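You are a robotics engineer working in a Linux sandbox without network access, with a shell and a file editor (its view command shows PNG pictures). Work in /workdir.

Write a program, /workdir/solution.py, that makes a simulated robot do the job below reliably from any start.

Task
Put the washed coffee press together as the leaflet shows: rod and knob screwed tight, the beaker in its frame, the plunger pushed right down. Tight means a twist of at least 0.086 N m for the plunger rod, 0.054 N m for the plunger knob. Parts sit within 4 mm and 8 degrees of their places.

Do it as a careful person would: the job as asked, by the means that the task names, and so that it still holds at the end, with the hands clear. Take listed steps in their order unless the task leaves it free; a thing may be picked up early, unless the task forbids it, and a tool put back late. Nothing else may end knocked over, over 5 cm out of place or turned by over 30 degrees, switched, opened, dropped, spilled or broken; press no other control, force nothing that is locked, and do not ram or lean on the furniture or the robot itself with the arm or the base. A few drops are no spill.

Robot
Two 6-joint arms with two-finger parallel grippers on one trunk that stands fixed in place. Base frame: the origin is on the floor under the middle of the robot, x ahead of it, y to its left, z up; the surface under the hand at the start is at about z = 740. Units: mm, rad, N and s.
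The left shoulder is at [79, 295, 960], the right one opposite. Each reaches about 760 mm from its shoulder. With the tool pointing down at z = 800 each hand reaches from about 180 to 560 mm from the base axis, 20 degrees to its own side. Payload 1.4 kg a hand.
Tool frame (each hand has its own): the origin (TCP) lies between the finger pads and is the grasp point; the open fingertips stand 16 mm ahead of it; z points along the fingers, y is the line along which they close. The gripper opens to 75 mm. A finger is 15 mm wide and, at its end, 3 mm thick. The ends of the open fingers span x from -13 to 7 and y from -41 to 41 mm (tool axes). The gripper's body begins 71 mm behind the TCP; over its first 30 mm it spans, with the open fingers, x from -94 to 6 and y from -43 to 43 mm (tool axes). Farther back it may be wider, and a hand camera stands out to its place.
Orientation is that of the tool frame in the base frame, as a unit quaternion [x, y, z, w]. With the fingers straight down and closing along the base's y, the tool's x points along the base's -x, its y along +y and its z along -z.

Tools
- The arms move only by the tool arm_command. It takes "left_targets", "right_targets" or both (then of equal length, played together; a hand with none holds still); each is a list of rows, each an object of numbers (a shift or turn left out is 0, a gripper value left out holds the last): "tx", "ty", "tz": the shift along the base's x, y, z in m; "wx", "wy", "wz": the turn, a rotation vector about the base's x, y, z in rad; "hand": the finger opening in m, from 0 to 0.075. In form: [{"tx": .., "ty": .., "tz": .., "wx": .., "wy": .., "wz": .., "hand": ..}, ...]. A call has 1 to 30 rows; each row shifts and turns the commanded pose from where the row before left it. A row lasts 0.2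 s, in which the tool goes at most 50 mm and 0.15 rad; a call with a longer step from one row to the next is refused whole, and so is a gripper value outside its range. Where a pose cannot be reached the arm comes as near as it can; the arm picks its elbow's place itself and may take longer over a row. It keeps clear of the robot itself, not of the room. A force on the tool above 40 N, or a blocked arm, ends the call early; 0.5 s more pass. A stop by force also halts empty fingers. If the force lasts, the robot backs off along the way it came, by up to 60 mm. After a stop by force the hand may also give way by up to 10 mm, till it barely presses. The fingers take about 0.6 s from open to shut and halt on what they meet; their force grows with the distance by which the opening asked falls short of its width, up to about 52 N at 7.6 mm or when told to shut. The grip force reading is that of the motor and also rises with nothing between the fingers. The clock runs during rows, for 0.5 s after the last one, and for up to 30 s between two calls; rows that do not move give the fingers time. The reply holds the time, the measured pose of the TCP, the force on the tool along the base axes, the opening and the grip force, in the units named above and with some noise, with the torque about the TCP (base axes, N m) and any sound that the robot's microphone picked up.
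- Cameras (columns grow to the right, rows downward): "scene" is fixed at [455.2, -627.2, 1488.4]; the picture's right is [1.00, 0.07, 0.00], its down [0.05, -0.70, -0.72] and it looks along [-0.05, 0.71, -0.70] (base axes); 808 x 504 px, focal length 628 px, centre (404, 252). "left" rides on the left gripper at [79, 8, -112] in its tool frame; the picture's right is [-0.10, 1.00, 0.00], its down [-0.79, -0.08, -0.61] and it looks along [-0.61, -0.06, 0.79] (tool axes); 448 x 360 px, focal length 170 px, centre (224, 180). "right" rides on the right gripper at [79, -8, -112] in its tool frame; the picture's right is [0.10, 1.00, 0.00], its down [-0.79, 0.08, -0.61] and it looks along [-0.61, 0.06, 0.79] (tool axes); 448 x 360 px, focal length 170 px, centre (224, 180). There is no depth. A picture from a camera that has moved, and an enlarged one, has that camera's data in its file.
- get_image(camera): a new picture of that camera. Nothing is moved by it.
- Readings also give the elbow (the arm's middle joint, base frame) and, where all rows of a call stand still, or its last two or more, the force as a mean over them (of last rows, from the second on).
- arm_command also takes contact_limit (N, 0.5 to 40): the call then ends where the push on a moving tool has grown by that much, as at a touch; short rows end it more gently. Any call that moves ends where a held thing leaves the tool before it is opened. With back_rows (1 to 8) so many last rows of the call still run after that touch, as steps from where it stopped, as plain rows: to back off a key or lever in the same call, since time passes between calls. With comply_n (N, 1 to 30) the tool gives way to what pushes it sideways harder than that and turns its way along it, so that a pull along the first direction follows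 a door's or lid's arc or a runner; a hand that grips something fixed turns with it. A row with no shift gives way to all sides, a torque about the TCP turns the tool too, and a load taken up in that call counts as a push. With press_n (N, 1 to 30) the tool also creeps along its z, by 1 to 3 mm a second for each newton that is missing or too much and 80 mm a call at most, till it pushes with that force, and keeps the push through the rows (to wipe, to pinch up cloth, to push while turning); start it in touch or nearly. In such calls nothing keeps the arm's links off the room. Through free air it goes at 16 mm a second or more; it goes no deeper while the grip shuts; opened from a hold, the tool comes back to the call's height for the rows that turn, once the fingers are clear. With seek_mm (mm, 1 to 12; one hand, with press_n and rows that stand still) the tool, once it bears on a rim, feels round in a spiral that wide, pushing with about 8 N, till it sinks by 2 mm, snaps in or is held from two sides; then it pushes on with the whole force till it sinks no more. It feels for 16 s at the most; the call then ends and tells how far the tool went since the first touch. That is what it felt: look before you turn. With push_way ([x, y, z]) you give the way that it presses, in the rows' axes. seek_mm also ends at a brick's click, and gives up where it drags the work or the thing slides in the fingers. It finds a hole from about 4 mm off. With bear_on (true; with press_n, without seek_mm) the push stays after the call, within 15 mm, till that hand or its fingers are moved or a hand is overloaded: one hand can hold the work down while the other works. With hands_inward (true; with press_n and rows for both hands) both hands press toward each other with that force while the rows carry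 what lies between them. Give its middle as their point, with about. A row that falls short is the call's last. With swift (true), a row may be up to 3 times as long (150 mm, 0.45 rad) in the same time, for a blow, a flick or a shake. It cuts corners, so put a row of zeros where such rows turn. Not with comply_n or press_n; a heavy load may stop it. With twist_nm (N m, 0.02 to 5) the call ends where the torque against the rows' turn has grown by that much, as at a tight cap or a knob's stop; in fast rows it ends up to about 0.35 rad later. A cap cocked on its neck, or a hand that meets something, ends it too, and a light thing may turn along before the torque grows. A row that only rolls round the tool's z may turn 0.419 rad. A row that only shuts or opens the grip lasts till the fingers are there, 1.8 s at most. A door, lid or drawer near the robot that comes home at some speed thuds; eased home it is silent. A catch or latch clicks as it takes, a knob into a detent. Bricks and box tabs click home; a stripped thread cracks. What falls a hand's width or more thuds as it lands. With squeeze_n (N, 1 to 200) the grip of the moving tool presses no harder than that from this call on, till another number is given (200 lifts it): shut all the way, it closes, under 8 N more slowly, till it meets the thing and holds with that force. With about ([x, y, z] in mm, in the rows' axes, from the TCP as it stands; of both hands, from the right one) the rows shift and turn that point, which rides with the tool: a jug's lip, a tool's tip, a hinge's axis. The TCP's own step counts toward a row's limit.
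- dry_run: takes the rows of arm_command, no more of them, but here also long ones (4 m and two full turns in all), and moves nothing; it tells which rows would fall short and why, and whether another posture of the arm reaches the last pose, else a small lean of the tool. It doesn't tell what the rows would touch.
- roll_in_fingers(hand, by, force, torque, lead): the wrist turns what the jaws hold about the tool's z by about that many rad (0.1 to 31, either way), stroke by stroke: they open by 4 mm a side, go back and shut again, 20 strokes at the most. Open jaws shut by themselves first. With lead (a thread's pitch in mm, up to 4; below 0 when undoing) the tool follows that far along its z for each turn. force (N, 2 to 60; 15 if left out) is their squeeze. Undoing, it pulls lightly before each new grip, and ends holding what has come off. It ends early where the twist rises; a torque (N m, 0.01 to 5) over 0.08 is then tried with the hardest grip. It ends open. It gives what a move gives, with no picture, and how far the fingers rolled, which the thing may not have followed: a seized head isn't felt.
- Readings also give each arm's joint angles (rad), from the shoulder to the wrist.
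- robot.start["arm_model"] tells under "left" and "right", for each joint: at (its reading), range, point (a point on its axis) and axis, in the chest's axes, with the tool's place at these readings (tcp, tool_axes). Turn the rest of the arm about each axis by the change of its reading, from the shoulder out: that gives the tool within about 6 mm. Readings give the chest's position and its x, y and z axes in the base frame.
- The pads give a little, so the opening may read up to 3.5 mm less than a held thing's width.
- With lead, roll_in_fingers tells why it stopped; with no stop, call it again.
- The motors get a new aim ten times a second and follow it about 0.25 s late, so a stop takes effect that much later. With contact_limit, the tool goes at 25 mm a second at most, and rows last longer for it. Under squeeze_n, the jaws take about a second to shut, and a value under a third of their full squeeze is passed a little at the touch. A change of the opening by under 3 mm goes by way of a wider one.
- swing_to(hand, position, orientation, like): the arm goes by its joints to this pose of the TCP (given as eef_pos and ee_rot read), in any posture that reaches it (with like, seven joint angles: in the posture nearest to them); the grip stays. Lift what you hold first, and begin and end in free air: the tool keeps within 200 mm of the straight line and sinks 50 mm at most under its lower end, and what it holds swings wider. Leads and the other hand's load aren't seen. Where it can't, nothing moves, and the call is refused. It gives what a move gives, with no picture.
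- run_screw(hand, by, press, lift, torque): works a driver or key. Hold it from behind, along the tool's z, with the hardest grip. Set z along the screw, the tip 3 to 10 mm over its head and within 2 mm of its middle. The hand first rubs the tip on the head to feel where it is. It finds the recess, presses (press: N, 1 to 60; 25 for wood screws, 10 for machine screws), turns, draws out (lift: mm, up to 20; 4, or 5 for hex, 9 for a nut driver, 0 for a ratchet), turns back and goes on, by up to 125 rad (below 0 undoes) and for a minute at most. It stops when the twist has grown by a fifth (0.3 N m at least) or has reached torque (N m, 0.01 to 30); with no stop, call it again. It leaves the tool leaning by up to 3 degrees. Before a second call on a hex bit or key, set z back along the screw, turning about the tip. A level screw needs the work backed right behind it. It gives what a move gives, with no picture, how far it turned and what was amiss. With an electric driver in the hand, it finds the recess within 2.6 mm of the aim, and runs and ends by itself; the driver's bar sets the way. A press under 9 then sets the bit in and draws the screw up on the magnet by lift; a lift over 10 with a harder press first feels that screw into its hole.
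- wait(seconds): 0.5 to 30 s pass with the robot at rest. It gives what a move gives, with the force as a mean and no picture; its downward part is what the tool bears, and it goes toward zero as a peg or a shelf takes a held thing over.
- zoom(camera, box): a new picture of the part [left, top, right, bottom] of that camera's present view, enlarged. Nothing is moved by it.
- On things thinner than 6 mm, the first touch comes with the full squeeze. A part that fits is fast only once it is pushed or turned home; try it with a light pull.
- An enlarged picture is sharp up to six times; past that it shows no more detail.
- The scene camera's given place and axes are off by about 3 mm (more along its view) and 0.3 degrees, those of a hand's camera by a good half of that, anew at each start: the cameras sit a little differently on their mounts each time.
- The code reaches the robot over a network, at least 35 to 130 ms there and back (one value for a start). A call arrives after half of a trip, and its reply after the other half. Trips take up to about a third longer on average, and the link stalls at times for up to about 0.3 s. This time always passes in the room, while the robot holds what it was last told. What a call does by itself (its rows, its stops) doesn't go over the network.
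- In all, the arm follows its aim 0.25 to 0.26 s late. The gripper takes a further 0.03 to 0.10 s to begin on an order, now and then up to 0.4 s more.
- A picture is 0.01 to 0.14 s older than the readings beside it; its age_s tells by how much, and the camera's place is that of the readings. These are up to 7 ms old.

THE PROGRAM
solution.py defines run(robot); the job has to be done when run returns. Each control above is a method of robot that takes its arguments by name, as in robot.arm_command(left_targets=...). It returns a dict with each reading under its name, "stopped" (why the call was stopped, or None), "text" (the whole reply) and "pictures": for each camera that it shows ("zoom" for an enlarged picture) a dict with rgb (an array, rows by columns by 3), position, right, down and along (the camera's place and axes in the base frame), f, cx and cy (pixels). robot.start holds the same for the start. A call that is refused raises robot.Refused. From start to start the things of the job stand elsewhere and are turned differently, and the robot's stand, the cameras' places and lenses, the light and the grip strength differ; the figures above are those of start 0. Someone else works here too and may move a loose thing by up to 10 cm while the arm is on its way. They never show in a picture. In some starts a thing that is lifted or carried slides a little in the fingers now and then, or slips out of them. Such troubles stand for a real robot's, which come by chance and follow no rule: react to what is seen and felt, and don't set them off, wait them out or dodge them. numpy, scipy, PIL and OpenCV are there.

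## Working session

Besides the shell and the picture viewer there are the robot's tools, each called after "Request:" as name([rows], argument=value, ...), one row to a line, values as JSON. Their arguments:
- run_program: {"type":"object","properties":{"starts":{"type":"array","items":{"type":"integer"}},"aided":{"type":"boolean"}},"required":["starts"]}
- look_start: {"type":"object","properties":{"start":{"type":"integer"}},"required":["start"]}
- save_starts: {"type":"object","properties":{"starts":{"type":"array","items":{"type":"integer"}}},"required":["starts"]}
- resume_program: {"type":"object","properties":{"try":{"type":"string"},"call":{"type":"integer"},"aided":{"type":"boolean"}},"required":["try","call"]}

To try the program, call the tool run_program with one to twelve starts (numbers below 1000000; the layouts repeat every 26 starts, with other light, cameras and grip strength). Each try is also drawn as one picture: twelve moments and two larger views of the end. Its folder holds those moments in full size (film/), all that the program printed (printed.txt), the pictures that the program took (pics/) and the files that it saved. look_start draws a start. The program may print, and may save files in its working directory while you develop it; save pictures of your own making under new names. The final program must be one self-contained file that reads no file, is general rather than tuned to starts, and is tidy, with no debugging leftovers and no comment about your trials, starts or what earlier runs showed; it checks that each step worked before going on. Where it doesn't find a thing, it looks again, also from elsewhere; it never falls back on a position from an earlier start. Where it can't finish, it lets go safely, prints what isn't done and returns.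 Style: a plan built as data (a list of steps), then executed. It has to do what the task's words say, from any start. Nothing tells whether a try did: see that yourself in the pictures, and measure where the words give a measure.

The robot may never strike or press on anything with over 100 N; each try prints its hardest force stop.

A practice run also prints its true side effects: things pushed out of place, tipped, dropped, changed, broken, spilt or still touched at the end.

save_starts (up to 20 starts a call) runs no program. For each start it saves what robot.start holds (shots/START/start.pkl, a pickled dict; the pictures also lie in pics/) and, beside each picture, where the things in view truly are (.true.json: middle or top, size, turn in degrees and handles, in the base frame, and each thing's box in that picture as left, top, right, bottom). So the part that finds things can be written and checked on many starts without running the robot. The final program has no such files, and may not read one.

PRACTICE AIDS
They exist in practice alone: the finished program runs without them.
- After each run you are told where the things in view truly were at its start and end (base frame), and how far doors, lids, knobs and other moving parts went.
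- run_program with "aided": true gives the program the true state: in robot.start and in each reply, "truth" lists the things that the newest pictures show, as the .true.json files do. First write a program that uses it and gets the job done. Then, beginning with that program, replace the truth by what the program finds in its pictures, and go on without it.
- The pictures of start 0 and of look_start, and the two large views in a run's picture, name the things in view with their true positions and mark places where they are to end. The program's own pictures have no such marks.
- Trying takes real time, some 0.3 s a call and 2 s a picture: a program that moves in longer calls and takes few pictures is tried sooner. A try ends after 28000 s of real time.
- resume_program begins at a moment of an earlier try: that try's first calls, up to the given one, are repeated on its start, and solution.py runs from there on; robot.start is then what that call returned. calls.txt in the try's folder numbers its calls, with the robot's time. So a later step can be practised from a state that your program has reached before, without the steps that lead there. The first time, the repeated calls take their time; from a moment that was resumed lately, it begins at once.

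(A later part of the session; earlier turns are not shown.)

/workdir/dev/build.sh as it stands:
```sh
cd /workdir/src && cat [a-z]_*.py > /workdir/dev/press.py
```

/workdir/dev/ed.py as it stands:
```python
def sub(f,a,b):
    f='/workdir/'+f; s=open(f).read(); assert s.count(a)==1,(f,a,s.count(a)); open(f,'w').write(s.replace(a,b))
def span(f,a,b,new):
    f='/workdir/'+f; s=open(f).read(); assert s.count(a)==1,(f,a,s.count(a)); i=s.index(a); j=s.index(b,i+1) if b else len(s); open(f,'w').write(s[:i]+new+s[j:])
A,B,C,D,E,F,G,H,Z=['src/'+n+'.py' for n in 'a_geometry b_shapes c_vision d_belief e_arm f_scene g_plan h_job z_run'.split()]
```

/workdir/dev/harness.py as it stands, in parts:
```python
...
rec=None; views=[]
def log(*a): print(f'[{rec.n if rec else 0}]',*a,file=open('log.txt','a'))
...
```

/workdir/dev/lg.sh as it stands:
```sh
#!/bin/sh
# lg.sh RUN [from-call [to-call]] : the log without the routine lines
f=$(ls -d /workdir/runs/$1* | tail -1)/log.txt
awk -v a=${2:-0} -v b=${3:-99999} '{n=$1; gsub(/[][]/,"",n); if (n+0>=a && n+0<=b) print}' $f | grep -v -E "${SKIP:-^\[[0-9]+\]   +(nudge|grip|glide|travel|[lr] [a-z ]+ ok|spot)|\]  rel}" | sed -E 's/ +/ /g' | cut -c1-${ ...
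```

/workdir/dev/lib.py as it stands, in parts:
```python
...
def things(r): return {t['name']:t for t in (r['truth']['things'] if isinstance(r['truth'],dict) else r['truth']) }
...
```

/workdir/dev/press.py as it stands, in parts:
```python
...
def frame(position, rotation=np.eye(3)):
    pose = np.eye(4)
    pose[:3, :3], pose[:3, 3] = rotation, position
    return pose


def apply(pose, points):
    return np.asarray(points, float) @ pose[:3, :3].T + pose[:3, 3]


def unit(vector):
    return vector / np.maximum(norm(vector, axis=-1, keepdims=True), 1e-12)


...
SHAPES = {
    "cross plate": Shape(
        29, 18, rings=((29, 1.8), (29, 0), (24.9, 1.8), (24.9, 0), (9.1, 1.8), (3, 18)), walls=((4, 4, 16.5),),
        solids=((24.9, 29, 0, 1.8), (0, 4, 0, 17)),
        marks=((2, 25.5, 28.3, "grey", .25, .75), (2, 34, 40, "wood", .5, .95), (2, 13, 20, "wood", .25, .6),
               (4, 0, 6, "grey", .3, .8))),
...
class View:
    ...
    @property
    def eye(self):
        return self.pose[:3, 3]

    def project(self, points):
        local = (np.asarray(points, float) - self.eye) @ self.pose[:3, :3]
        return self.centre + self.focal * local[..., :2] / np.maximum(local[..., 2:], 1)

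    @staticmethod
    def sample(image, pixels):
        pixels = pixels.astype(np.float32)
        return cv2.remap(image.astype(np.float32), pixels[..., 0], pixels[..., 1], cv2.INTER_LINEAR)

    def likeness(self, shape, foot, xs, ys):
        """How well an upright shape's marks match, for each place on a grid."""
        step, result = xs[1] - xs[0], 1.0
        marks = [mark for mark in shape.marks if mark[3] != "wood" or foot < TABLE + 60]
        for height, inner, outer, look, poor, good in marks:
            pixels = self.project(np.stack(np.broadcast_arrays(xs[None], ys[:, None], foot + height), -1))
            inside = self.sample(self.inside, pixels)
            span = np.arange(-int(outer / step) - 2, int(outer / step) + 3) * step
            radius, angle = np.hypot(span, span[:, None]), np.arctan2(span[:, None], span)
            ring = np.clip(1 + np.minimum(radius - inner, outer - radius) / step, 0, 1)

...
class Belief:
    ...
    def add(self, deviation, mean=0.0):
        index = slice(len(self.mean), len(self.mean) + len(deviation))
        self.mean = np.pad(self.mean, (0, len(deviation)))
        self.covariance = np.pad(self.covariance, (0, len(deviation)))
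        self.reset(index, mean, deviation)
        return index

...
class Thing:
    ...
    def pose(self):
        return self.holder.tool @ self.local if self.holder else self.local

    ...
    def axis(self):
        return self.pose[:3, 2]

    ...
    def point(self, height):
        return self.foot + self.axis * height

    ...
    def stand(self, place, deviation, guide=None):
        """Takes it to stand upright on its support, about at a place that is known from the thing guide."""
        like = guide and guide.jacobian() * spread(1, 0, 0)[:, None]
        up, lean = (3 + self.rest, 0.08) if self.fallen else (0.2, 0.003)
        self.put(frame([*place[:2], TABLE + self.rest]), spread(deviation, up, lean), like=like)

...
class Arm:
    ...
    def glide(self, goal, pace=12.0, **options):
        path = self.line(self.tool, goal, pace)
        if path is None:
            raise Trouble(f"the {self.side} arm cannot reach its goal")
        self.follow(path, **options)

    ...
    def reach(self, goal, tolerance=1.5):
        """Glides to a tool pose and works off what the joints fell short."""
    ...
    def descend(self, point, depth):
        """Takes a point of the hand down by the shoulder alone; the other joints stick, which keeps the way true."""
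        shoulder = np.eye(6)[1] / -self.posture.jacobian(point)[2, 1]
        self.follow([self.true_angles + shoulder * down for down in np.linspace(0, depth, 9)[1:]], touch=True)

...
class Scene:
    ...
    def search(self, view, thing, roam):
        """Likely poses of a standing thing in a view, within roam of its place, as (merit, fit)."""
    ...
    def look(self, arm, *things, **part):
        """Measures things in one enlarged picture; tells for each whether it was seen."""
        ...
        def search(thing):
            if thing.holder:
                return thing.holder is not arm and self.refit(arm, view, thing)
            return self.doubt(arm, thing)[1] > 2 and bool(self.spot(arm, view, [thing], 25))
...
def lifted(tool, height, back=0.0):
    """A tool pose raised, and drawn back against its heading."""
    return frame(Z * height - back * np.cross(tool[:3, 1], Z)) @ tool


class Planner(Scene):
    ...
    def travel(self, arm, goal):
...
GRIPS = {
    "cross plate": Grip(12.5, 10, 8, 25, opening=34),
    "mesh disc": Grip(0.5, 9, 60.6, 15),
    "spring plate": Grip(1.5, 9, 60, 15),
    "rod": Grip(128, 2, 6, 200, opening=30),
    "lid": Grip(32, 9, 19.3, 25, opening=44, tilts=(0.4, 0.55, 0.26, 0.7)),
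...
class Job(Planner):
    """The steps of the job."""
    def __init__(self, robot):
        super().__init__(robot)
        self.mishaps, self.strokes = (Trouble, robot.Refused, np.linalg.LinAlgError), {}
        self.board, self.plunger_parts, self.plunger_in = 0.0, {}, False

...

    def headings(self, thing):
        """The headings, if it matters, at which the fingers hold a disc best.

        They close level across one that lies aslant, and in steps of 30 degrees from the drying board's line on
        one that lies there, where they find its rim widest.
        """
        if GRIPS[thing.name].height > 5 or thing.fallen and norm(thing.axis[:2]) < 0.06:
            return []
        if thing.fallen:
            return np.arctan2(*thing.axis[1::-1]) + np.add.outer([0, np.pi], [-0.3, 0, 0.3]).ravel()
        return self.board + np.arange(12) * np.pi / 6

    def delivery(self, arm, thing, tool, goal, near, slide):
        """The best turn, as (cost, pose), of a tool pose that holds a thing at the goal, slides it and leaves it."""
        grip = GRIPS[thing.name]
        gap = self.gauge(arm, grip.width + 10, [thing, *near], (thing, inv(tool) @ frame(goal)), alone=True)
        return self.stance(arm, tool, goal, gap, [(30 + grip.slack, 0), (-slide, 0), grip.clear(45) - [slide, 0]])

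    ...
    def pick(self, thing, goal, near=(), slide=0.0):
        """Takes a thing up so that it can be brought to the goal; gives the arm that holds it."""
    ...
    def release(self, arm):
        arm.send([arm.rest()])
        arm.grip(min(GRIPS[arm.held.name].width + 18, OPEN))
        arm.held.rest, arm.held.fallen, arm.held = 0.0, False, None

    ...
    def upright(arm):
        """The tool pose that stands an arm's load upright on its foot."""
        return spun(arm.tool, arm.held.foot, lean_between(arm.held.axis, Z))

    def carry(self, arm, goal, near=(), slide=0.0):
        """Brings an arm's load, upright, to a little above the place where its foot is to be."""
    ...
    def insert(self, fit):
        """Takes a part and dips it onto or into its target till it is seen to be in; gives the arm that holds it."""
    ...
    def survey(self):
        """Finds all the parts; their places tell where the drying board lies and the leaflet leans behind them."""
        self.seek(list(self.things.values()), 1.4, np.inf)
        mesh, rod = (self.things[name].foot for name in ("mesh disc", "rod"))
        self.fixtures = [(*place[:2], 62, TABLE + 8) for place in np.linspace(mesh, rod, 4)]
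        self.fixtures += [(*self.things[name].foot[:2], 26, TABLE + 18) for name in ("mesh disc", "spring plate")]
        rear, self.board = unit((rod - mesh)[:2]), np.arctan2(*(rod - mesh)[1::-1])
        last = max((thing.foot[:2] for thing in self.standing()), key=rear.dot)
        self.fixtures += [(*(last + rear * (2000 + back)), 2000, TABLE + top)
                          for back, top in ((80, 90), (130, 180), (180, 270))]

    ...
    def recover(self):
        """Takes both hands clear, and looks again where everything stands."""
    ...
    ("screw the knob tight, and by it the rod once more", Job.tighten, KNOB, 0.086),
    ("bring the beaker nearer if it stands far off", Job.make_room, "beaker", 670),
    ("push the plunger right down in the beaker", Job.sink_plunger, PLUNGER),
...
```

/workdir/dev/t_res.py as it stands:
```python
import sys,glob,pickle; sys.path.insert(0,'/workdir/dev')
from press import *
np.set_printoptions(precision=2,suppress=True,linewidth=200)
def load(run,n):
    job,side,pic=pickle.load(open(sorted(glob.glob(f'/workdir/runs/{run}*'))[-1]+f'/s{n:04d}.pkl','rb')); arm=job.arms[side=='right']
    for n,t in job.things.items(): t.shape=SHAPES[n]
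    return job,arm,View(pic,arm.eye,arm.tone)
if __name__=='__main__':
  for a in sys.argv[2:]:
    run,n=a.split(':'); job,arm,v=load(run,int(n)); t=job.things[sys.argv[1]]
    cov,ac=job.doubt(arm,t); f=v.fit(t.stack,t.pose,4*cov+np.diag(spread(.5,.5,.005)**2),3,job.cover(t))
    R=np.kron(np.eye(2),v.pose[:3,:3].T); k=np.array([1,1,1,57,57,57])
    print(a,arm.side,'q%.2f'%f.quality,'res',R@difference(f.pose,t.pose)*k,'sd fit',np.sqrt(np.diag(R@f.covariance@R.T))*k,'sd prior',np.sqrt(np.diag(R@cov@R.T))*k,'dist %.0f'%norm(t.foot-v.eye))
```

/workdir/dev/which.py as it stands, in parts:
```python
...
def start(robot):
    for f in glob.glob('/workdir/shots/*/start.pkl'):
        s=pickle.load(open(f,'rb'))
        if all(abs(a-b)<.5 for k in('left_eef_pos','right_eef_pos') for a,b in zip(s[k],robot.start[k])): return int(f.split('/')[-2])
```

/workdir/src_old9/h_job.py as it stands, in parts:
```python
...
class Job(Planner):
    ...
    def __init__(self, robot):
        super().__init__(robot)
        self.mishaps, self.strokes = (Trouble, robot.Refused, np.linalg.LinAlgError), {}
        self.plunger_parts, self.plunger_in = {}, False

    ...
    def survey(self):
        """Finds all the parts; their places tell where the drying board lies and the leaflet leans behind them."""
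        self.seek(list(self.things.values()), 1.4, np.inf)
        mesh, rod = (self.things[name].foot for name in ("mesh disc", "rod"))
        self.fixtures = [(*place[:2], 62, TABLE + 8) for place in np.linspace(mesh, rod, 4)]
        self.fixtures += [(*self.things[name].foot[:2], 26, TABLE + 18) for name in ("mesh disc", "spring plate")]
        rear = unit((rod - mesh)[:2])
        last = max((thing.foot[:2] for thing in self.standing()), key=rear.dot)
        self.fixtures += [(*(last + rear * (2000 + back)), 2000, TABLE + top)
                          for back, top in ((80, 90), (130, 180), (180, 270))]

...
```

```bash
cd /workdir/dev; python3 - <<'E'
from ed import *
span(H,"    def headings(self","    def delivery(self",'''    @staticmethod
    def headings(thing):
        """The headings at which the fingers close level across a disc that lies aslant; none if any will do."""
        if GRIPS[thing.name].height > 5 or norm(thing.axis[:2]) < 0.06:
            return []
        return np.arctan2(*thing.axis[1::-1]) + np.add.outer([0, np.pi], [-0.3, 0, 0.3]).ravel()

''')
sub(H,"self.board, self.plunger_parts, self.plunger_in = 0.0, {}, False","self.plunger_parts, self.plunger_in = {}, False")
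sub(H,'''        rear, self.board = unit((rod - mesh)[:2]), np.arctan2(*(rod - mesh)[1::-1])
''','''        rear = unit((rod - mesh)[:2])
''')
sub(Z,'"beaker", 670)','"beaker", 620)')
E
sh build.sh
cat > x_force.py <<'E'
import harness as H, hooks
from harness import log
from press import *
import press as P
def experiment(job):
    base=job.things['cross plate']; goal=base.point(18); parity=int(job.robot.start['left_eef_pos'][0]*10)
    for name in ('mesh disc','spring plate'):
        t=job.things[name]; GRIPS[name].width+=0
        for k in range(4):
            f=GRIPS[name].force=(30,48)[(k+parity)%2]
            try:
                arm=job.pick(t,goal,[base]); back=arm.tool; origin=t.origin
                w=arm.opening; gf=H.rec.last[arm.side+'_grasp_force']
                for _ in range(2):
                    job.carry(arm,goal,[base]); job.travel(arm,back)
                job.look(arm,t)
                log('EXP',name,'force',f,gf,arm.side,w,arm.opening,apply(t.local,Z*GRIPS[name].height))
                arm.reach(frame(origin+Z*3-t.foot)@job.upright(arm)); arm.descend(t.foot,4)
                job.release(arm); t.rest=18; t.stand(origin,2); arm.glide(lifted(arm.tool,45))
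            except job.mishaps as e:
                log('EXP DROP',name,'force',f,e)
                with suppress(*job.mishaps): job.recover()
                break
Job.between=staticmethod(lambda arm,thing:-8<arm.opening-GRIPS[thing.name].width<0)
def run(robot): H.run(robot,stop=2,extra=experiment)
E
cat > ../solution.py <<'E'
import sys; sys.path.insert(0,'/workdir/dev')
from x_force import run
E
```

```text
(no output)
```

Request:
run_program(starts=[158,162,163,164,165,166,167,168])

```text
start 158: the program ran to its end; ended at 593 s after 266 calls; force stops 0; side effects: none; picture: runs/046_start158/film.png
truly, at the start (base frame, mm): cross plate middle [309.0, -169.0, 749.0], turned 162.0 degrees; mesh disc middle [347.0, -23.0, 759.0], turned -76.0 degrees; spring plate middle [439.0, 0.0, 760.0], turned -76.0 degrees; press lid middle [329.0, -351.0, 759.0], turned -73.0 degrees; glass beaker middle [460.0, -315.0, 799.0], turned 28.0 degrees; press frame middle [508.0, -183.0, 793.0], turned 178.0 degrees; plunger rod middle [517.0, 19.0, 822.0], turned -166.0 degrees; plunger knob middle [384.0, -118.0, 752.0], turned -70.0 degrees; drying board middle [425.0, -4.0, 749.0], turned -76.0 degrees; pizza box lid flap middle [435.0, 227.0, 741.0], turned to 0.0 degrees (shut 90.0, open 0.0); pizza box right lid wing middle [326.0, 337.0, 741.0], turned to 0.0 degrees (shut 90.0, open 0.0); tea towel middle [386.0, -557.0, 757.0]; pizza box lid middle [435.0, 341.0, 741.0], turned to 0.0 degrees (shut 90.0, open 0.0)
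truly, at the end (base frame, mm): cross plate middle [321.0, -125.0, 749.0], turned 151.0 degrees; mesh disc middle [343.0, -30.0, 759.0], turned -75.0 degrees; spring plate middle [434.0, -4.0, 760.0], turned -76.0 degrees; press lid middle [329.0, -351.0, 759.0], turned -73.0 degrees; glass beaker middle [460.0, -315.0, 799.0], turned 28.0 degrees; press frame middle [508.0, -183.0, 793.0], turned 178.0 degrees; plunger rod middle [517.0, 19.0, 822.0], turned -166.0 degrees; plunger knob middle [384.0, -118.0, 752.0], turned -70.0 degrees; drying board middle [425.0, -4.0, 749.0], turned -76.0 degrees; pizza box lid flap middle [435.0, 227.0, 741.0], turned to 0.0 degrees (shut 90.0, open 0.0); pizza box right lid wing middle [326.0, 337.0, 741.0], turned to 0.0 degrees (shut 90.0, open 0.0); pizza box lid middle [435.0, 341.0, 741.0], turned to 0.0 degrees (shut 90.0, open 0.0); leaflet middle [738.0, -155.0, 873.0], turned -83.0 degrees; pizza box right back ear middle [317.0, 460.0, 741.0], turned to 0.0 degrees (shut 90.0, open 0.0); pizza box back wall middle [435.0, 459.0, 741.0], turned to -0.0 degrees (shut 90.0, open 0.0); pizza box left lid wing middle [544.0, 337.0, 741.0], turned to 0.0 degrees (shut 90.0, open 0.0)
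truly, parts that move: pizza box lid flap turns from 90 (shut) to 0 (open) degrees: 0 at the start, 0 to 0 on the way, 0 at the end; pizza box right lid wing turns from 90 (shut) to 0 (open) degrees: 0 at the start, 0 to 0 on the way, 0 at the end; pizza box lid turns from 90 (shut) to 0 (open) degrees: 0 at the start, 0 to 0 on the way, 0 at the end; pizza box left lid wing turns from 90 (shut) to 0 (open) degrees: 0 at the start, 0 to 0 on the way, 0 at the end; pizza box right back ear turns from 90 (shut) to 0 (open) degrees: 0 at the start, 0 to 0 on the way, 0 at the end; pizza box back wall turns from 90 (shut) to 0 (open) degrees: -0 at the start, -0 to -0 on the way, -0 at the end; pizza box right side turns from 90 (shut) to 0 (open) degrees: 0 at the start, 0 to 0 on the way, 0 at the end

start 162: the program ran to its end; ended at 597 s after 271 calls; force stops 0; side effects: none; picture: runs/046_start162/film.png
truly, at the start (base frame, mm): cross plate middle [387.0, -87.0, 749.0], turned -26.0 degrees; mesh disc middle [342.0, 64.0, 759.0], turned -84.0 degrees; spring plate middle [436.0, 73.0, 760.0], turned -84.0 degrees; press lid middle [346.0, -229.0, 759.0], turned 143.0 degrees; glass beaker middle [492.0, -310.0, 799.0], turned 55.0 degrees; press frame middle [485.0, -119.0, 793.0], turned -88.0 degrees; plunger rod middle [516.0, 81.0, 822.0], turned -174.0 degrees; plunger knob middle [344.0, -322.0, 752.0], turned 110.0 degrees; drying board middle [421.0, 72.0, 749.0], turned -84.0 degrees; pizza box lid flap middle [435.0, 227.0, 741.0], turned to 0.0 degrees (shut 90.0, open 0.0); pizza box right lid wing middle [326.0, 337.0, 741.0], turned to 0.0 degrees (shut 90.0, open 0.0); pizza box lid middle [435.0, 341.0, 741.0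], turned to 0.0 degrees (shut 90.0, open 0.0)
truly, at the end (base frame, mm): cross plate middle [314.0, -54.0, 749.0], turned -22.0 degrees; mesh disc middle [339.0, 61.0, 759.0], turned -83.0 degrees; spring plate middle [431.0, 74.0, 760.0], turned -85.0 degrees; press lid middle [346.0, -229.0, 759.0], turned 143.0 degrees; glass beaker middle [492.0, -310.0, 799.0], turned 55.0 degrees; press frame middle [485.0, -119.0, 793.0], turned -88.0 degrees; plunger rod middle [516.0, 81.0, 822.0], turned -174.0 degrees; plunger knob middle [344.0, -322.0, 752.0], turned 110.0 degrees; drying board middle [421.0, 72.0, 749.0], turned -84.0 degrees; pizza box lid flap middle [435.0, 227.0, 741.0], turned to 0.0 degrees (shut 90.0, open 0.0); pizza box lid middle [435.0, 341.0, 741.0], turned to 0.0 degrees (shut 90.0, open 0.0); pizza box right lid wing middle [326.0, 337.0, 741.0], turned to 0.0 degrees (shut 90.0, open 0.0); pizza box left lid wing middle [544.0, 337.0, 741.0], turned to 0.0 degrees (shut 90.0, open 0.0); leaflet middle [745.0, -46.0, 873.0], turned -106.0 degrees; tea towel middle [386.0, -557.0, 757.0]; pizza box back wall middle [435.0, 459.0, 741.0], turned to -0.0 degrees (shut 90.0, open 0.0)
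truly, parts that move: pizza box lid flap turns from 90 (shut) to 0 (open) degrees: 0 at the start, 0 to 0 on the way, 0 at the end; pizza box right lid wing turns from 90 (shut) to 0 (open) degrees: 0 at the start, 0 to 0 on the way, 0 at the end; pizza box lid turns from 90 (shut) to 0 (open) degrees: 0 at the start, 0 to 0 on the way, 0 at the end; pizza box left lid wing turns from 90 (shut) to 0 (open) degrees: 0 at the start, 0 to 0 on the way, 0 at the end; pizza box right back ear turns from 90 (shut) to 0 (open) degrees: 0 at the start, 0 to 0 on the way, 0 at the end; pizza box back wall turns from 90 (shut) to 0 (open) degrees: -0 at the start, -0 to -0 on the way, -0 at the end; pizza box right side turns from 90 (shut) to 0 (open) degrees: 0 at the start, 0 to 0 on the way, 0 at the end

start 163: the program ran to its end; ended at 637 s after 268 calls; force stops 0; side effects: none; picture: runs/046_start163/film.png
truly, at the start (base frame, mm): cross plate middle [533.0, 59.0, 749.0], turned 79.0 degrees; mesh disc middle [411.0, 187.0, 759.0], turned -72.0 degrees; spring plate middle [501.0, 217.0, 760.0], turned -72.0 degrees; press lid middle [339.0, -18.0, 759.0], turned -12.0 degrees; glass beaker middle [486.0, -180.0, 799.0], turned -85.0 degrees; press frame middle [526.0, -37.0, 793.0], turned -173.0 degrees; plunger rod middle [576.0, 242.0, 822.0], turned -162.0 degrees; plunger knob middle [328.0, -106.0, 752.0], turned 116.0 degrees; drying board middle [486.0, 212.0, 749.0], turned -72.0 degrees; pizza box lid flap middle [485.0, 377.0, 741.0], turned to 0.0 degrees (shut 90.0, open 0.0); pizza box right lid wing middle [376.0, 487.0, 741.0], turned to 0.0 degrees (shut 90.0, open 0.0); tea towel middle [436.0, -407.0, 757.0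]; pizza box lid middle [485.0, 491.0, 741.0], turned to 0.0 degrees (shut 90.0, open 0.0)
truly, at the end (base frame, mm): cross plate middle [354.0, 64.0, 749.0], turned 93.0 degrees; mesh disc middle [403.0, 186.0, 759.0], turned -74.0 degrees; spring plate middle [494.0, 218.0, 760.0], turned -68.0 degrees; press lid middle [339.0, -18.0, 759.0], turned -12.0 degrees; glass beaker middle [486.0, -180.0, 799.0], turned -85.0 degrees; press frame middle [526.0, -37.0, 793.0], turned -173.0 degrees; plunger rod middle [577.0, 242.0, 822.0], turned -162.0 degrees; plunger knob middle [328.0, -106.0, 752.0], turned 116.0 degrees; drying board middle [486.0, 212.0, 749.0], turned -72.0 degrees; pizza box lid flap middle [485.0, 377.0, 741.0], turned to 0.0 degrees (shut 90.0, open 0.0); pizza box lid middle [485.0, 491.0, 741.0], turned to 0.0 degrees (shut 90.0, open 0.0); pizza box left lid wing middle [594.0, 487.0, 741.0], turned to 0.0 degrees (shut 90.0, open 0.0); pizza box right lid wing middle [376.0, 487.0, 741.0], turned to 0.0 degrees (shut 90.0, open 0.0); tea towel middle [436.0, -407.0, 757.0]; leaflet middle [780.0, 20.0, 873.0], turned -85.0 degrees; pizza box back wall middle [485.0, 609.0, 741.0], turned to -0.0 degrees (shut 90.0, open 0.0)
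truly, parts that move: pizza box lid flap turns from 90 (shut) to 0 (open) degrees: 0 at the start, 0 to 0 on the way, 0 at the end; pizza box right lid wing turns from 90 (shut) to 0 (open) degrees: 0 at the start, 0 to 0 on the way, 0 at the end; pizza box lid turns from 90 (shut) to 0 (open) degrees: 0 at the start, 0 to 0 on the way, 0 at the end; pizza box right back ear turns from 90 (shut) to 0 (open) degrees: 0 at the start, 0 to 0 on the way, 0 at the end; pizza box left lid wing turns from 90 (shut) to 0 (open) degrees: 0 at the start, 0 to 0 on the way, 0 at the end; pizza box back wall turns from 90 (shut) to 0 (open) degrees: -0 at the start, -0 to -0 on the way, -0 at the end

start 164: the program ran to its end; ended at 574 s after 260 calls; force stops 0; side effects: none; picture: runs/046_start164/film.png
truly, at the start (base frame, mm): cross plate middle [437.0, 20.0, 749.0], turned -20.0 degrees; mesh disc middle [445.0, 174.0, 759.0], turned -72.0 degrees; spring plate middle [536.0, 202.0, 760.0], turned -72.0 degrees; press lid middle [593.0, 29.0, 759.0], turned 166.0 degrees; glass beaker middle [479.0, -200.0, 799.0], turned -26.0 degrees; press frame middle [600.0, -95.0, 793.0], turned 172.0 degrees; plunger rod middle [612.0, 227.0, 822.0], turned -162.0 degrees; plunger knob middle [494.0, -57.0, 752.0], turned 128.0 degrees; tea towel middle [486.0, -407.0, 757.0]; drying board middle [521.0, 198.0, 749.0], turned -72.0 degrees; pizza box lid flap middle [535.0, 377.0, 741.0], turned to 0.0 degrees (shut 90.0, open 0.0); pizza box right lid wing middle [426.0, 487.0, 741.0], turned to 0.0 degrees (shut 90.0, open 0.0)
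truly, at the end (base frame, mm): cross plate middle [410.0, -3.0, 749.0], turned -16.0 degrees; mesh disc middle [441.0, 175.0, 759.0], turned -77.0 degrees; spring plate middle [532.0, 201.0, 760.0], turned -71.0 degrees; press lid middle [593.0, 29.0, 759.0], turned 166.0 degrees; glass beaker middle [479.0, -200.0, 799.0], turned -26.0 degrees; press frame middle [600.0, -95.0, 793.0], turned 172.0 degrees; plunger rod middle [612.0, 227.0, 822.0], turned -162.0 degrees; plunger knob middle [494.0, -57.0, 752.0], turned 128.0 degrees; drying board middle [521.0, 198.0, 749.0], turned -72.0 degrees; pizza box lid flap middle [535.0, 377.0, 741.0], turned to 0.0 degrees (shut 90.0, open 0.0); pizza box lid middle [535.0, 491.0, 741.0], turned to 0.0 degrees (shut 90.0, open 0.0); pizza box right lid wing middle [426.0, 487.0, 741.0], turned to 0.0 degrees (shut 90.0, open 0.0); pizza box left lid wing middle [644.0, 487.0, 741.0], turned to 0.0 degrees (shut 90.0, open 0.0); leaflet middle [852.0, 48.0, 873.0], turned -101.0 degrees; tea towel middle [486.0, -407.0, 757.0]; pizza box back wall middle [535.0, 609.0, 741.0], turned to -0.0 degrees (shut 90.0, open 0.0)
truly, parts that move: pizza box lid flap turns from 90 (shut) to 0 (open) degrees: 0 at the start, 0 to 0 on the way, 0 at the end; pizza box right lid wing turns from 90 (shut) to 0 (open) degrees: 0 at the start, 0 to 0 on the way, 0 at the end; pizza box lid turns from 90 (shut) to 0 (open) degrees: 0 at the start, 0 to 0 on the way, 0 at the end; pizza box right back ear turns from 90 (shut) to 0 (open) degrees: 0 at the start, 0 to 0 on the way, 0 at the end; pizza box left lid wing turns from 90 (shut) to 0 (open) degrees: 0 at the start, 0 to 0 on the way, 0 at the end; pizza box back wall turns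 from 90 (shut) to 0 (open) degrees: -0 at the start, -0 to -0 on the way, -0 at the end

start 165: the program ran to its end; ended at 604 s after 269 calls; force stops 0; side effects: none; picture: runs/046_start165/film.png
truly, at the start (base frame, mm): cross plate middle [497.0, -71.0, 749.0], turned -103.0 degrees; mesh disc middle [356.0, 34.0, 759.0], turned -81.0 degrees; spring plate middle [450.0, 49.0, 760.0], turned -81.0 degrees; press lid middle [381.0, -90.0, 759.0], turned -64.0 degrees; glass beaker middle [309.0, -273.0, 799.0], turned -98.0 degrees; press frame middle [462.0, -249.0, 793.0], turned 116.0 degrees; plunger rod middle [529.0, 61.0, 822.0], turned -171.0 degrees; plunger knob middle [408.0, -371.0, 752.0], turned 105.0 degrees; drying board middle [435.0, 47.0, 749.0], turned -81.0 degrees; pizza box lid flap middle [435.0, 227.0, 741.0], turned to 0.0 degrees (shut 90.0, open 0.0); pizza box right lid wing middle [326.0, 337.0, 741.0], turned to 0.0 degrees (shut 90.0, open 0.0); pizza box lid middle [435.0, 341.0, 741.0], turned to 0.0 degrees (shut 90.0, open 0.0)
truly, at the end (base frame, mm): cross plate middle [302.0, -63.0, 749.0], turned -86.0 degrees; mesh disc middle [354.0, 36.0, 759.0], turned -78.0 degrees; spring plate middle [447.0, 51.0, 760.0], turned -80.0 degrees; press lid middle [381.0, -90.0, 759.0], turned -64.0 degrees; glass beaker middle [309.0, -273.0, 799.0], turned -98.0 degrees; press frame middle [462.0, -249.0, 793.0], turned 116.0 degrees; plunger rod middle [529.0, 61.0, 822.0], turned -171.0 degrees; plunger knob middle [408.0, -371.0, 752.0], turned 105.0 degrees; drying board middle [435.0, 47.0, 749.0], turned -81.0 degrees; pizza box lid flap middle [435.0, 227.0, 741.0], turned to 0.0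 degrees (shut 90.0, open 0.0); pizza box lid middle [435.0, 341.0, 741.0], turned to 0.0 degrees (shut 90.0, open 0.0); pizza box left lid wing middle [544.0, 337.0, 741.0], turned to 0.0 degrees (shut 90.0, open 0.0); pizza box right lid wing middle [326.0, 337.0, 741.0], turned to 0.0 degrees (shut 90.0, open 0.0); leaflet middle [740.0, -98.0, 873.0], turned -95.0 degrees; tea towel middle [386.0, -557.0, 757.0]; pizza box back wall middle [435.0, 459.0, 741.0], turned to -0.0 degrees (shut 90.0, open 0.0)
truly, parts that move: pizza box lid flap turns from 90 (shut) to 0 (open) degrees: 0 at the start, 0 to 0 on the way, 0 at the end; pizza box right lid wing turns from 90 (shut) to 0 (open) degrees: 0 at the start, 0 to 0 on the way, 0 at the end; pizza box lid turns from 90 (shut) to 0 (open) degrees: 0 at the start, 0 to 0 on the way, 0 at the end; pizza box left lid wing turns from 90 (shut) to 0 (open) degrees: 0 at the start, 0 to 0 on the way, 0 at the end; pizza box right back ear turns from 90 (shut) to 0 (open) degrees: 0 at the start, 0 to 0 on the way, 0 at the end; pizza box back wall turns from 90 (shut) to 0 (open) degrees: -0 at the start, -0 to -0 on the way, -0 at the end; pizza box right side turns from 90 (shut) to 0 (open) degrees: 0 at the start, 0 to 0 on the way, 0 at the end

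start 166: the program ran to its end; ended at 619 s after 293 calls; force stops 0; side effects: none; picture: runs/046_start166/film.png
truly, at the start (base frame, mm): cross plate middle [556.0, 246.0, 749.0], turned 25.0 degrees; mesh disc middle [425.0, 117.0, 759.0], turned -94.0 degrees; spring plate middle [520.0, 110.0, 760.0], turned -94.0 degrees; press lid middle [425.0, -80.0, 759.0], turned 85.0 degrees; glass beaker middle [538.0, -145.0, 799.0], turned -66.0 degrees; press frame middle [556.0, -24.0, 793.0], turned -19.0 degrees; plunger rod middle [599.0, 104.0, 822.0], turned 176.0 degrees; plunger knob middle [383.0, -177.0, 752.0], turned 96.0 degrees; tea towel middle [486.0, -407.0, 757.0]; drying board middle [505.0, 111.0, 749.0], turned -94.0 degrees; pizza box lid flap middle [535.0, 377.0, 741.0], turned to 0.0 degrees (shut 90.0, open 0.0); pizza box right lid wing middle [426.0, 487.0, 741.0], turned to 0.0 degrees (shut 90.0, open 0.0)
truly, at the end (base frame, mm): cross plate middle [399.0, 8.0, 749.0], turned -36.0 degrees; mesh disc middle [419.0, 120.0, 759.0], turned -96.0 degrees; spring plate middle [514.0, 110.0, 760.0], turned -93.0 degrees; press lid middle [425.0, -80.0, 759.0], turned 85.0 degrees; glass beaker middle [538.0, -145.0, 799.0], turned -66.0 degrees; press frame middle [556.0, -24.0, 793.0], turned -19.0 degrees; plunger rod middle [599.0, 104.0, 822.0], turned 176.0 degrees; plunger knob middle [383.0, -177.0, 752.0], turned 96.0 degrees; drying board middle [505.0, 111.0, 749.0], turned -94.0 degrees; pizza box lid flap middle [535.0, 377.0, 741.0], turned to 0.0 degrees (shut 90.0, open 0.0); leaflet middle [817.0, 119.0, 873.0], turned -86.0 degrees; tea towel middle [486.0, -407.0, 757.0]; pizza box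 lid middle [535.0, 491.0, 741.0], turned to 0.0 degrees (shut 90.0, open 0.0); pizza box right lid wing middle [426.0, 487.0, 741.0], turned to 0.0 degrees (shut 90.0, open 0.0); pizza box left lid wing middle [644.0, 487.0, 741.0], turned to 0.0 degrees (shut 90.0, open 0.0)
truly, parts that move: pizza box lid flap turns from 90 (shut) to 0 (open) degrees: 0 at the start, 0 to 0 on the way, 0 at the end; pizza box right lid wing turns from 90 (shut) to 0 (open) degrees: 0 at the start, 0 to 0 on the way, 0 at the end; pizza box lid turns from 90 (shut) to 0 (open) degrees: 0 at the start, 0 to 0 on the way, 0 at the end; pizza box right back ear turns from 90 (shut) to 0 (open) degrees: 0 at the start, 0 to 0 on the way, 0 at the end; pizza box left lid wing turns from 90 (shut) to 0 (open) degrees: 0 at the start, 0 to 0 on the way, 0 at the end; pizza box back wall turns from 90 (shut) to 0 (open) degrees: -0 at the start, -0 to -0 on the way, -0 at the end

start 167: the program ran to its end; ended at 671 s after 287 calls; force stops 0; side effects: none; picture: runs/046_start167/film.png
truly, at the start (base frame, mm): cross plate middle [402.0, 51.0, 749.0], turned -89.0 degrees; mesh disc middle [321.0, 215.0, 759.0], turned -107.0 degrees; spring plate middle [411.0, 188.0, 760.0], turned -107.0 degrees; press lid middle [364.0, -47.0, 759.0], turned 75.0 degrees; glass beaker middle [521.0, -210.0, 799.0], turned -159.0 degrees; press frame middle [525.0, -49.0, 793.0], turned 145.0 degrees; plunger rod middle [488.0, 164.0, 822.0], turned 163.0 degrees; plunger knob middle [419.0, -154.0, 752.0], turned 74.0 degrees; tea towel middle [387.0, -407.0, 757.0]; drying board middle [397.0, 192.0, 749.0], turned -107.0 degrees; pizza box lid flap middle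 [435.0, 378.0, 741.0], turned to 0.0 degrees (shut 90.0, open 0.0); pizza box right lid wing middle [326.0, 488.0, 741.0], turned to 0.0 degrees (shut 90.0, open 0.0); yellow napkin middle [627.0, -411.0, 755.0]; pizza box lid middle [435.0, 491.0, 741.0], turned to 0.0 degrees (shut 90.0, open 0.0)
truly, at the end (base frame, mm): cross plate middle [325.0, 44.0, 749.0], turned -82.0 degrees; mesh disc middle [313.0, 221.0, 759.0], turned -108.0 degrees; spring plate middle [407.0, 188.0, 760.0], turned -107.0 degrees; press lid middle [364.0, -47.0, 759.0], turned 75.0 degrees; glass beaker middle [521.0, -210.0, 799.0], turned -159.0 degrees; press frame middle [525.0, -49.0, 793.0], turned 145.0 degrees; plunger rod middle [488.0, 164.0, 822.0], turned 163.0 degrees; plunger knob middle [419.0, -154.0, 752.0], turned 74.0 degrees; drying board middle [397.0, 192.0, 749.0], turned -107.0 degrees; pizza box lid flap middle [435.0, 378.0, 741.0], turned to 0.0 degrees (shut 90.0, open 0.0); tea towel middle [387.0, -407.0, 757.0]; pizza box lid middle [435.0, 491.0, 741.0], turned to 0.0 degrees (shut 90.0, open 0.0); pizza box right lid wing middle [326.0, 488.0, 741.0], turned to 0.0 degrees (shut 90.0, open 0.0); pizza box left lid wing middle [544.0, 488.0, 741.0], turned to 0.0 degrees (shut 90.0, open 0.0); leaflet middle [735.0, 3.0, 873.0], turned -94.0 degrees; pizza box back wall middle [435.0, 609.0, 741.0], turned to -0.0 degrees (shut 90.0, open 0.0)
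truly, parts that move: pizza box lid flap turns from 90 (shut) to 0 (open) degrees: 0 at the start, 0 to 0 on the way, 0 at the end; pizza box right lid wing turns from 90 (shut) to 0 (open) degrees: 0 at the start, 0 to 0 on the way, 0 at the end; pizza box lid turns from 90 (shut) to 0 (open) degrees: 0 at the start, 0 to 0 on the way, 0 at the end; pizza box left lid wing turns from 90 (shut) to 0 (open) degrees: 0 at the start, 0 to 0 on the way, 0 at the end; pizza box back wall turns from 90 (shut) to 0 (open) degrees: -0 at the start, -0 to -0 on the way, -0 at the end; pizza box right back ear turns from 90 (shut) to 0 (open) degrees: 0 at the start, 0 to 0 on the way, 0 at the end

start 168: the program ran to its end; ended at 671 s after 272 calls; force stops 0; side effects: none; picture: runs/046_start168/film.png
truly, at the start (base frame, mm): cross plate middle [445.0, -4.0, 749.0], turned -100.0 degrees; mesh disc middle [401.0, 264.0, 759.0], turned -95.0 degrees; spring plate middle [495.0, 255.0, 760.0], turned -95.0 degrees; press lid middle [372.0, 103.0, 759.0], turned 150.0 degrees; glass beaker middle [612.0, -94.0, 799.0], turned 126.0 degrees; press frame middle [521.0, 106.0, 793.0], turned -169.0 degrees; plunger rod middle [575.0, 248.0, 822.0], turned 175.0 degrees; plunger knob middle [331.0, -139.0, 752.0], turned -130.0 degrees; drying board middle [481.0, 257.0, 749.0], turned -95.0 degrees; pizza box lid flap middle [485.0, 427.0, 741.0], turned to 0.0 degrees (shut 90.0, open 0.0); pizza box right lid wing middle [376.0, 537.0, 741.0], turned to 0.0 degrees (shut 90.0, open 0.0); tea towel middle [436.0, -357.0, 757.0]; pizza box lid middle [485.0, 541.0, 741.0], turned to 0.0 degrees (shut 90.0, open 0.0)
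truly, at the end (base frame, mm): cross plate middle [365.0, -25.0, 749.0], turned -109.0 degrees; mesh disc middle [395.0, 265.0, 759.0], turned -98.0 degrees; spring plate middle [490.0, 252.0, 760.0], turned -95.0 degrees; press lid middle [372.0, 103.0, 759.0], turned 150.0 degrees; glass beaker middle [612.0, -94.0, 799.0], turned 126.0 degrees; press frame middle [521.0, 106.0, 793.0], turned -169.0 degrees; plunger rod middle [575.0, 248.0, 822.0], turned 175.0 degrees; plunger knob middle [331.0, -139.0, 752.0], turned -130.0 degrees; drying board middle [481.0, 257.0, 749.0], turned -95.0 degrees; pizza box lid flap middle [485.0, 427.0, 741.0], turned to 0.0 degrees (shut 90.0, open 0.0); pizza box lid middle [485.0, 541.0, 741.0], turned to 0.0 degrees (shut 90.0, open 0.0); pizza box left lid wing middle [594.0, 537.0, 741.0], turned to 0.0 degrees (shut 90.0, open 0.0); tea towel middle [436.0, -357.0, 757.0]; pizza box right lid wing middle [376.0, 537.0, 741.0], turned to 0.0 degrees (shut 90.0, open 0.0); leaflet middle [798.0, 103.0, 873.0], turned -83.0 degrees; pizza box back wall middle [485.0, 659.0, 741.0], turned to -0.0 degrees (shut 90.0, open 0.0)
truly, parts that move: pizza box lid flap turns from 90 (shut) to 0 (open) degrees: 0 at the start, 0 to 0 on the way, 0 at the end; pizza box right lid wing turns from 90 (shut) to 0 (open) degrees: 0 at the start, 0 to 0 on the way, 0 at the end; pizza box lid turns from 90 (shut) to 0 (open) degrees: 0 at the start, 0 to 0 on the way, 0 at the end; pizza box left lid wing turns from 90 (shut) to 0 (open) degrees: 0 at the start, 0 to 0 on the way, 0 at the end; pizza box right back ear turns from 90 (shut) to 0 (open) degrees: 0 at the start, 0 to 0 on the way, 0 at the end; pizza box back wall turns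 from 90 (shut) to 0 (open) degrees: -0 at the start, -0 to -0 on the way, -0 at the end
```

```bash
cd /workdir; for d in runs/046_start*; do echo "== ${d##*/} $(grep -E "EXP" $d/log.txt | sed -E 's/.*EXP (DROP )?(..)[a-z]* [a-z]* force /\1\2 /; s/ (left|right)//; s/\[.* ([-0-9.]+) *\]/z\1/' | tr '\n' '|')"; grep -E "TROUBLE" $d/log.txt | cut -c1-120; done
```

```text
== 046_start158 me 30 27.8 59.2 59.2 z9.9|me 48 45.4 59.3 59.3 z10.|me 30 27.5 59.4 59.4 z9.9|me 48 44.9 59.3 59.3 z8.5|sp 30 27.4 58.0 58.0 z9.8|sp 48 44.8 57.5 57.5 z8.4|sp 30 27.6 57.9 57.9 z10.|sp 48 45.5 57.8 57.8 z9.1|
== 046_start162 me 48 45.1 59.2 59.2 z10.|me 30 28.0 59.1 59.1 z8.8|me 48 45.8 59.0 59.0 z10.6|me 30 28.2 59.3 59.3 z9.8|sp 48 46.3 57.5 57.5 z10.1|sp 30 28.2 57.7 57.7 z9.1|sp 48 46.0 57.8 57.8 z10.|sp 30 28.3 57.7 57.7 z9.7|
== 046_start163 me 30 28.9 58.4 58.4 z8.9|me 48 45.7 57.8 57.8 z9.7|me 30 28.3 58.0 58.1 z8.7|me 48 46.3 57.7 57.7 z9.2|sp 30 26.0 56.5 56.2 z9.5|sp 48 45.4 55.5 55.5 z9.7|sp 30 27.3 57.2 57.3 z9.7|sp 48 45.3 57.1 57.1 z7.9|
== 046_start164 me 48 49.7 57.8 58.0 z9.7|me 30 27.2 58.1 57.5 z10.5|me 48 49.7 57.2 57.2 z9.8|me 30 28.6 57.6 57.0 z9.2|sp 48 50.1 57.8 57.8 z8.4|sp 30 26.5 57.6 57.6 z9.6|sp 48 50.0 57.1 57.1 z10.9|sp 30 27.5 57.8 57.8 z9.1|
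== 046_start165 me 48 43.4 57.2 57.2 z9.|me 30 26.9 57.6 57.6 z9.5|me 48 43.2 57.4 57.4 z8.9|me 30 27.0 57.7 57.2 z9.7|sp 48 43.1 55.9 55.8 z9.7|sp 30 25.8 56.2 56.1 z12.7|sp 48 43.5 56.8 56.8 z10.5|sp 30 27.8 57.5 57.5 z9.2|
== 046_start166 me 30 26.6 59.1 59.1 z10.3|me 48 44.2 59.1 59.1 z9.2|me 30 26.5 59.5 59.5 z10.1|me 48 44.1 58.9 58.9 z8.4|sp 30 26.6 57.6 57.6 z9.4|sp 48 44.3 57.7 57.7 z8.3|sp 30 27.6 57.6 57.6 z10.4|sp 48 45.2 57.6 57.6 z10.|
== 046_start167 me 30 32.0 57.4 57.4 z10.4|me 48 45.1 57.8 57.8 z7.8|me 30 26.1 57.9 57.9 z8.9|me 48 47.5 57.5 57.5 z9.1|sp 30 27.2 57.7 57.7 z9.8|sp 48 45.3 57.5 57.5 z10.6|sp 30 25.7 58.0 58.0 z8.5|sp 48 45.0 57.6 57.6 z9.3|
== 046_start168 me 48 51.9 59.1 59.1 z9.3|me 30 30.6 59.2 59.2 z8.8|me 48 51.9 59.3 59.3 z9.5|me 30 26.2 59.1 59.1 z9.6|sp 48 51.7 57.6 57.6 z9.3|sp 30 25.7 57.8 57.8 z9.8|sp 48 52.1 57.5 57.5 z8.7|sp 30 26.1 57.9 57.9 z9.6|
```

```bash
cd /workdir/dev; cat > t_lean2.py <<'E'
from t_res import *
import dataclasses,os
for run,ns,name in (('045_start158',(233,242,248,252,258),'mesh disc'),('045_start166',range(130,215),'mesh disc')):
  for n in ns:
    if not os.path.exists(f'/workdir/runs/{run}/s{n:04d}.pkl'): continue
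    job,arm,v=load(run,n); t=job.things[name]
    if run[-3:]=='158': t.stand([331,-100],30)
    out=[]
    for relax in (0,1):
        old=SHAPES[name]
        if relax: SHAPES[name]=dataclasses.replace(old,marks=tuple(m for m in old.marks if m[3]!='wood' or m[1]<30))
        out.append([(round(float(m),2),round(float(f.quality),2),*f.pose[:3,3].round().astype(int).tolist()) for m,f in job.search(v,t,130)]); SHAPES[name]=old
    if out[0] or out[1]: print(run[-3:],n,arm.side[0],*out,sep=' | ')
E
python3 t_lean2.py; SKIP='nudge| ok |spot . \[\]|NO - |travel|grip|glide' W=170 lg.sh 2>/dev/null; cd ..; grep -E "spot.*mesh" runs/045_start166/log.txt | sed -n 4,12p | cut -c1-150
```

```text
158 | 233 | r | [(0.66, 0.73, 344, -113, 743)] | [(0.74, 0.73, 344, -113, 743)]
158 | 242 | l | [(0.72, 0.67, 345, -115, 742), (0.79, 0.77, 440, 8, 744)] | [(0.84, 0.67, 345, -115, 742), (0.75, 0.77, 440, 8, 744)]
158 | 248 | r | [(0.81, 0.72, 341, -114, 746), (0.8, 0.79, 432, 22, 752)] | [(0.9, 0.72, 341, -114, 746), (0.76, 0.79, 432, 22, 752)]
158 | 252 | l | [(0.88, 0.74, 345, -113, 743), (0.71, 0.71, 440, 6, 747)] | [(0.92, 0.74, 345, -113, 743), (0.67, 0.71, 440, 6, 747), (0.23, 0.39, 325, -80, 773)]
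158 | 258 | r | [(0.6, 0.64, 447, 39, 734)] | [(0.55, 0.64, 447, 39, 734)]
166 | 138 | l | [(0.85, 0.76, 378, 9, 757), (0.39, 0.44, 536, 112, 746), (0.46, 0.51, 517, -6, 763)] | [(0.95, 0.76, 378, 9, 757), (0.66, 0.62, 396, -38, 806), (0.6, 0.61, 396, -38, 807)]
166 | 143 | r | [(0.54, 0.59, 403, -89, 796)] | [(0.63, 0.6, 404, -89, 796), (0.5, 0.59, 403, -89, 796)]
166 | 144 | r | [(0.83, 0.8, 380, 5, 754), (0.5, 0.65, 397, -91, 804), (0.31, 0.46, 373, -17, 790)] | [(0.88, 0.8, 379, 5, 754), (0.68, 0.64, 397, -91, 804), (0.59, 0.65, 397, -91, 804)]
166 | 148 | l | [(0.85, 0.79, 379, 9, 753), (0.46, 0.59, 397, -26, 796), (0.41, 0.59, 397, -27, 796)] | [(0.98, 0.79, 379, 9, 753), (0.63, 0.59, 397, -26, 796), (0.69, 0.71, 429, -86, 748)]
166 | 154 | r | [(0.76, 0.77, 380, 5, 752), (0.49, 0.6, 399, -102, 796), (0.45, 0.6, 399, -102, 796)] | [(0.82, 0.77, 380, 5, 752), (0.64, 0.6, 399, -102, 796), (0.59, 0.6, 399, -102, 796)]
166 | 158 | l | [(0.47, 0.54, 426, -46, 798)] | [(0.52, 0.54, 426, -46, 798)]
166 | 168 | l | [(0.85, 0.78, 379, 9, 753), (0.61, 0.65, 429, -67, 750), (0.29, 0.41, 372, 32, 785)] | [(0.98, 0.78, 379, 9, 753), (0.69, 0.66, 429, -67, 750), (0.29, 0.41, 372, 32, 785)]
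166 | 174 | r | [(0.75, 0.78, 379, 4, 752), (0.5, 0.61, 397, -102, 799), (0.45, 0.61, 397, -102, 799)] | [(0.83, 0.78, 379, 4, 752), (0.65, 0.61, 397, -102, 799), (0.6, 0.61, 397, -102, 799)]
166 | 178 | l | [(0.88, 0.79, 379, 7, 755), (0.31, 0.38, 366, 21, 788), (0.48, 0.63, 399, -45, 797)] | [(0.99, 0.79, 379, 7, 755), (0.68, 0.63, 399, -45, 797), (0.61, 0.63, 399, -45, 797)]
166 | 179 | l | [(0.33, 0.4, 380, 14, 766)] | [(0.36, 0.4, 381, 14, 765)]
166 | 183 | r | [(0.48, 0.63, 401, -84, 795), (0.44, 0.68, 439, -71, 757)] | [(0.67, 0.63, 401, -84, 795), (0.6, 0.66, 436, -71, 759), (0.54, 0.67, 444, -72, 754)]
166 | 184 | r | [(0.87, 0.8, 379, 5, 754), (0.33, 0.43, 364, -17, 795)] | [(0.95, 0.8, 379, 5, 754), (0.37, 0.43, 364, -17, 795)]
166 | 198 | l | [(0.66, 0.73, 381, 10, 754), (0.34, 0.4, 395, -35, 719), (0.46, 0.61, 431, -59, 762)] | []
166 | 204 | r | [(0.75, 0.75, 381, 6, 751), (0.51, 0.63, 414, -112, 796), (0.47, 0.63, 414, -112, 796)] | [(0.67, 0.63, 414, -112, 796), (0.8, 0.75, 381, 6, 752), (0.62, 0.63, 414, -112, 796)]
166 | 208 | l | [(0.63, 0.7, 388, -4, 736)] | [(0.63, 0.7, 388, -4, 736)]
166 | 213 | r | [(0.51, 0.51, 399, -96, 789)] | [(0.54, 0.51, 399, -96, 789)]
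166 | 214 | r | [(0.53, 0.53, 397, -100, 795), (0.35, 0.46, 372, 4, 755)] | [(0.56, 0.53, 396, -100, 795), (0.47, 0.48, 375, 6, 752)]
[14]    spot l [('lid', 432, -77, 4.0), ('frame', 540, -12, 4.0), ('mesh d', 428, 120, 3.7), ('spring', 523, 114, 3.1), ('knob', 391, -176, 2.7)]
[20]    spot r [('frame', 539, -12, 5.0), ('lid', 431, -76, 5.0), ('mesh d', 428, 122, 4.5), ('spring', 523, 115, 3.8), ('cross ', 557, 251, 3.2)]
[30]    spot r [('frame', 540, -12, 7.1), ('spring', 524, 114, 4.8), ('mesh d', 429, 121, 5.5), ('cross ', 559, 251, 4.1), ('beaker', 545, -141, 3.2)]
[34]    spot l [('frame', 540, -12, 8.1), ('mesh d', 429, 121, 6.4), ('spring', 524, 114, 5.7), ('cross ', 559, 251, 4.9), ('lid', 432, -76, 6.6)]
[45]    spot l [('frame', 540, -11, 11.1), ('spring', 524, 115, 7.5), ('cross ', 558, 252, 5.8), ('mesh d', 429, 122, 7.3)]
[138]    spot l [('lid', 431, -77, 1.1), ('knob', 390, -175, 1.0), ('frame', 540, -12, 0.9), ('mesh d', 378, 9, 0.8), ('spring', 524, 114, 0.7)]
[144]    spot r [('lid', 431, -77, 3.1), ('frame', 540, -12, 2.0), ('mesh d', 381, 6, 1.7)]
[148]    spot l [('lid', 431, -77, 4.1), ('frame', 540, -12, 3.0), ('spring', 524, 114, 2.4), ('mesh d', 381, 6, 2.5), ('knob', 390, -175, 2.8)]
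[154]    spot r [('lid', 431, -77, 5.1), ('frame', 540, -12, 4.0), ('mesh d', 381, 6, 3.3), ('knob', 390, -175, 3.5)]
```

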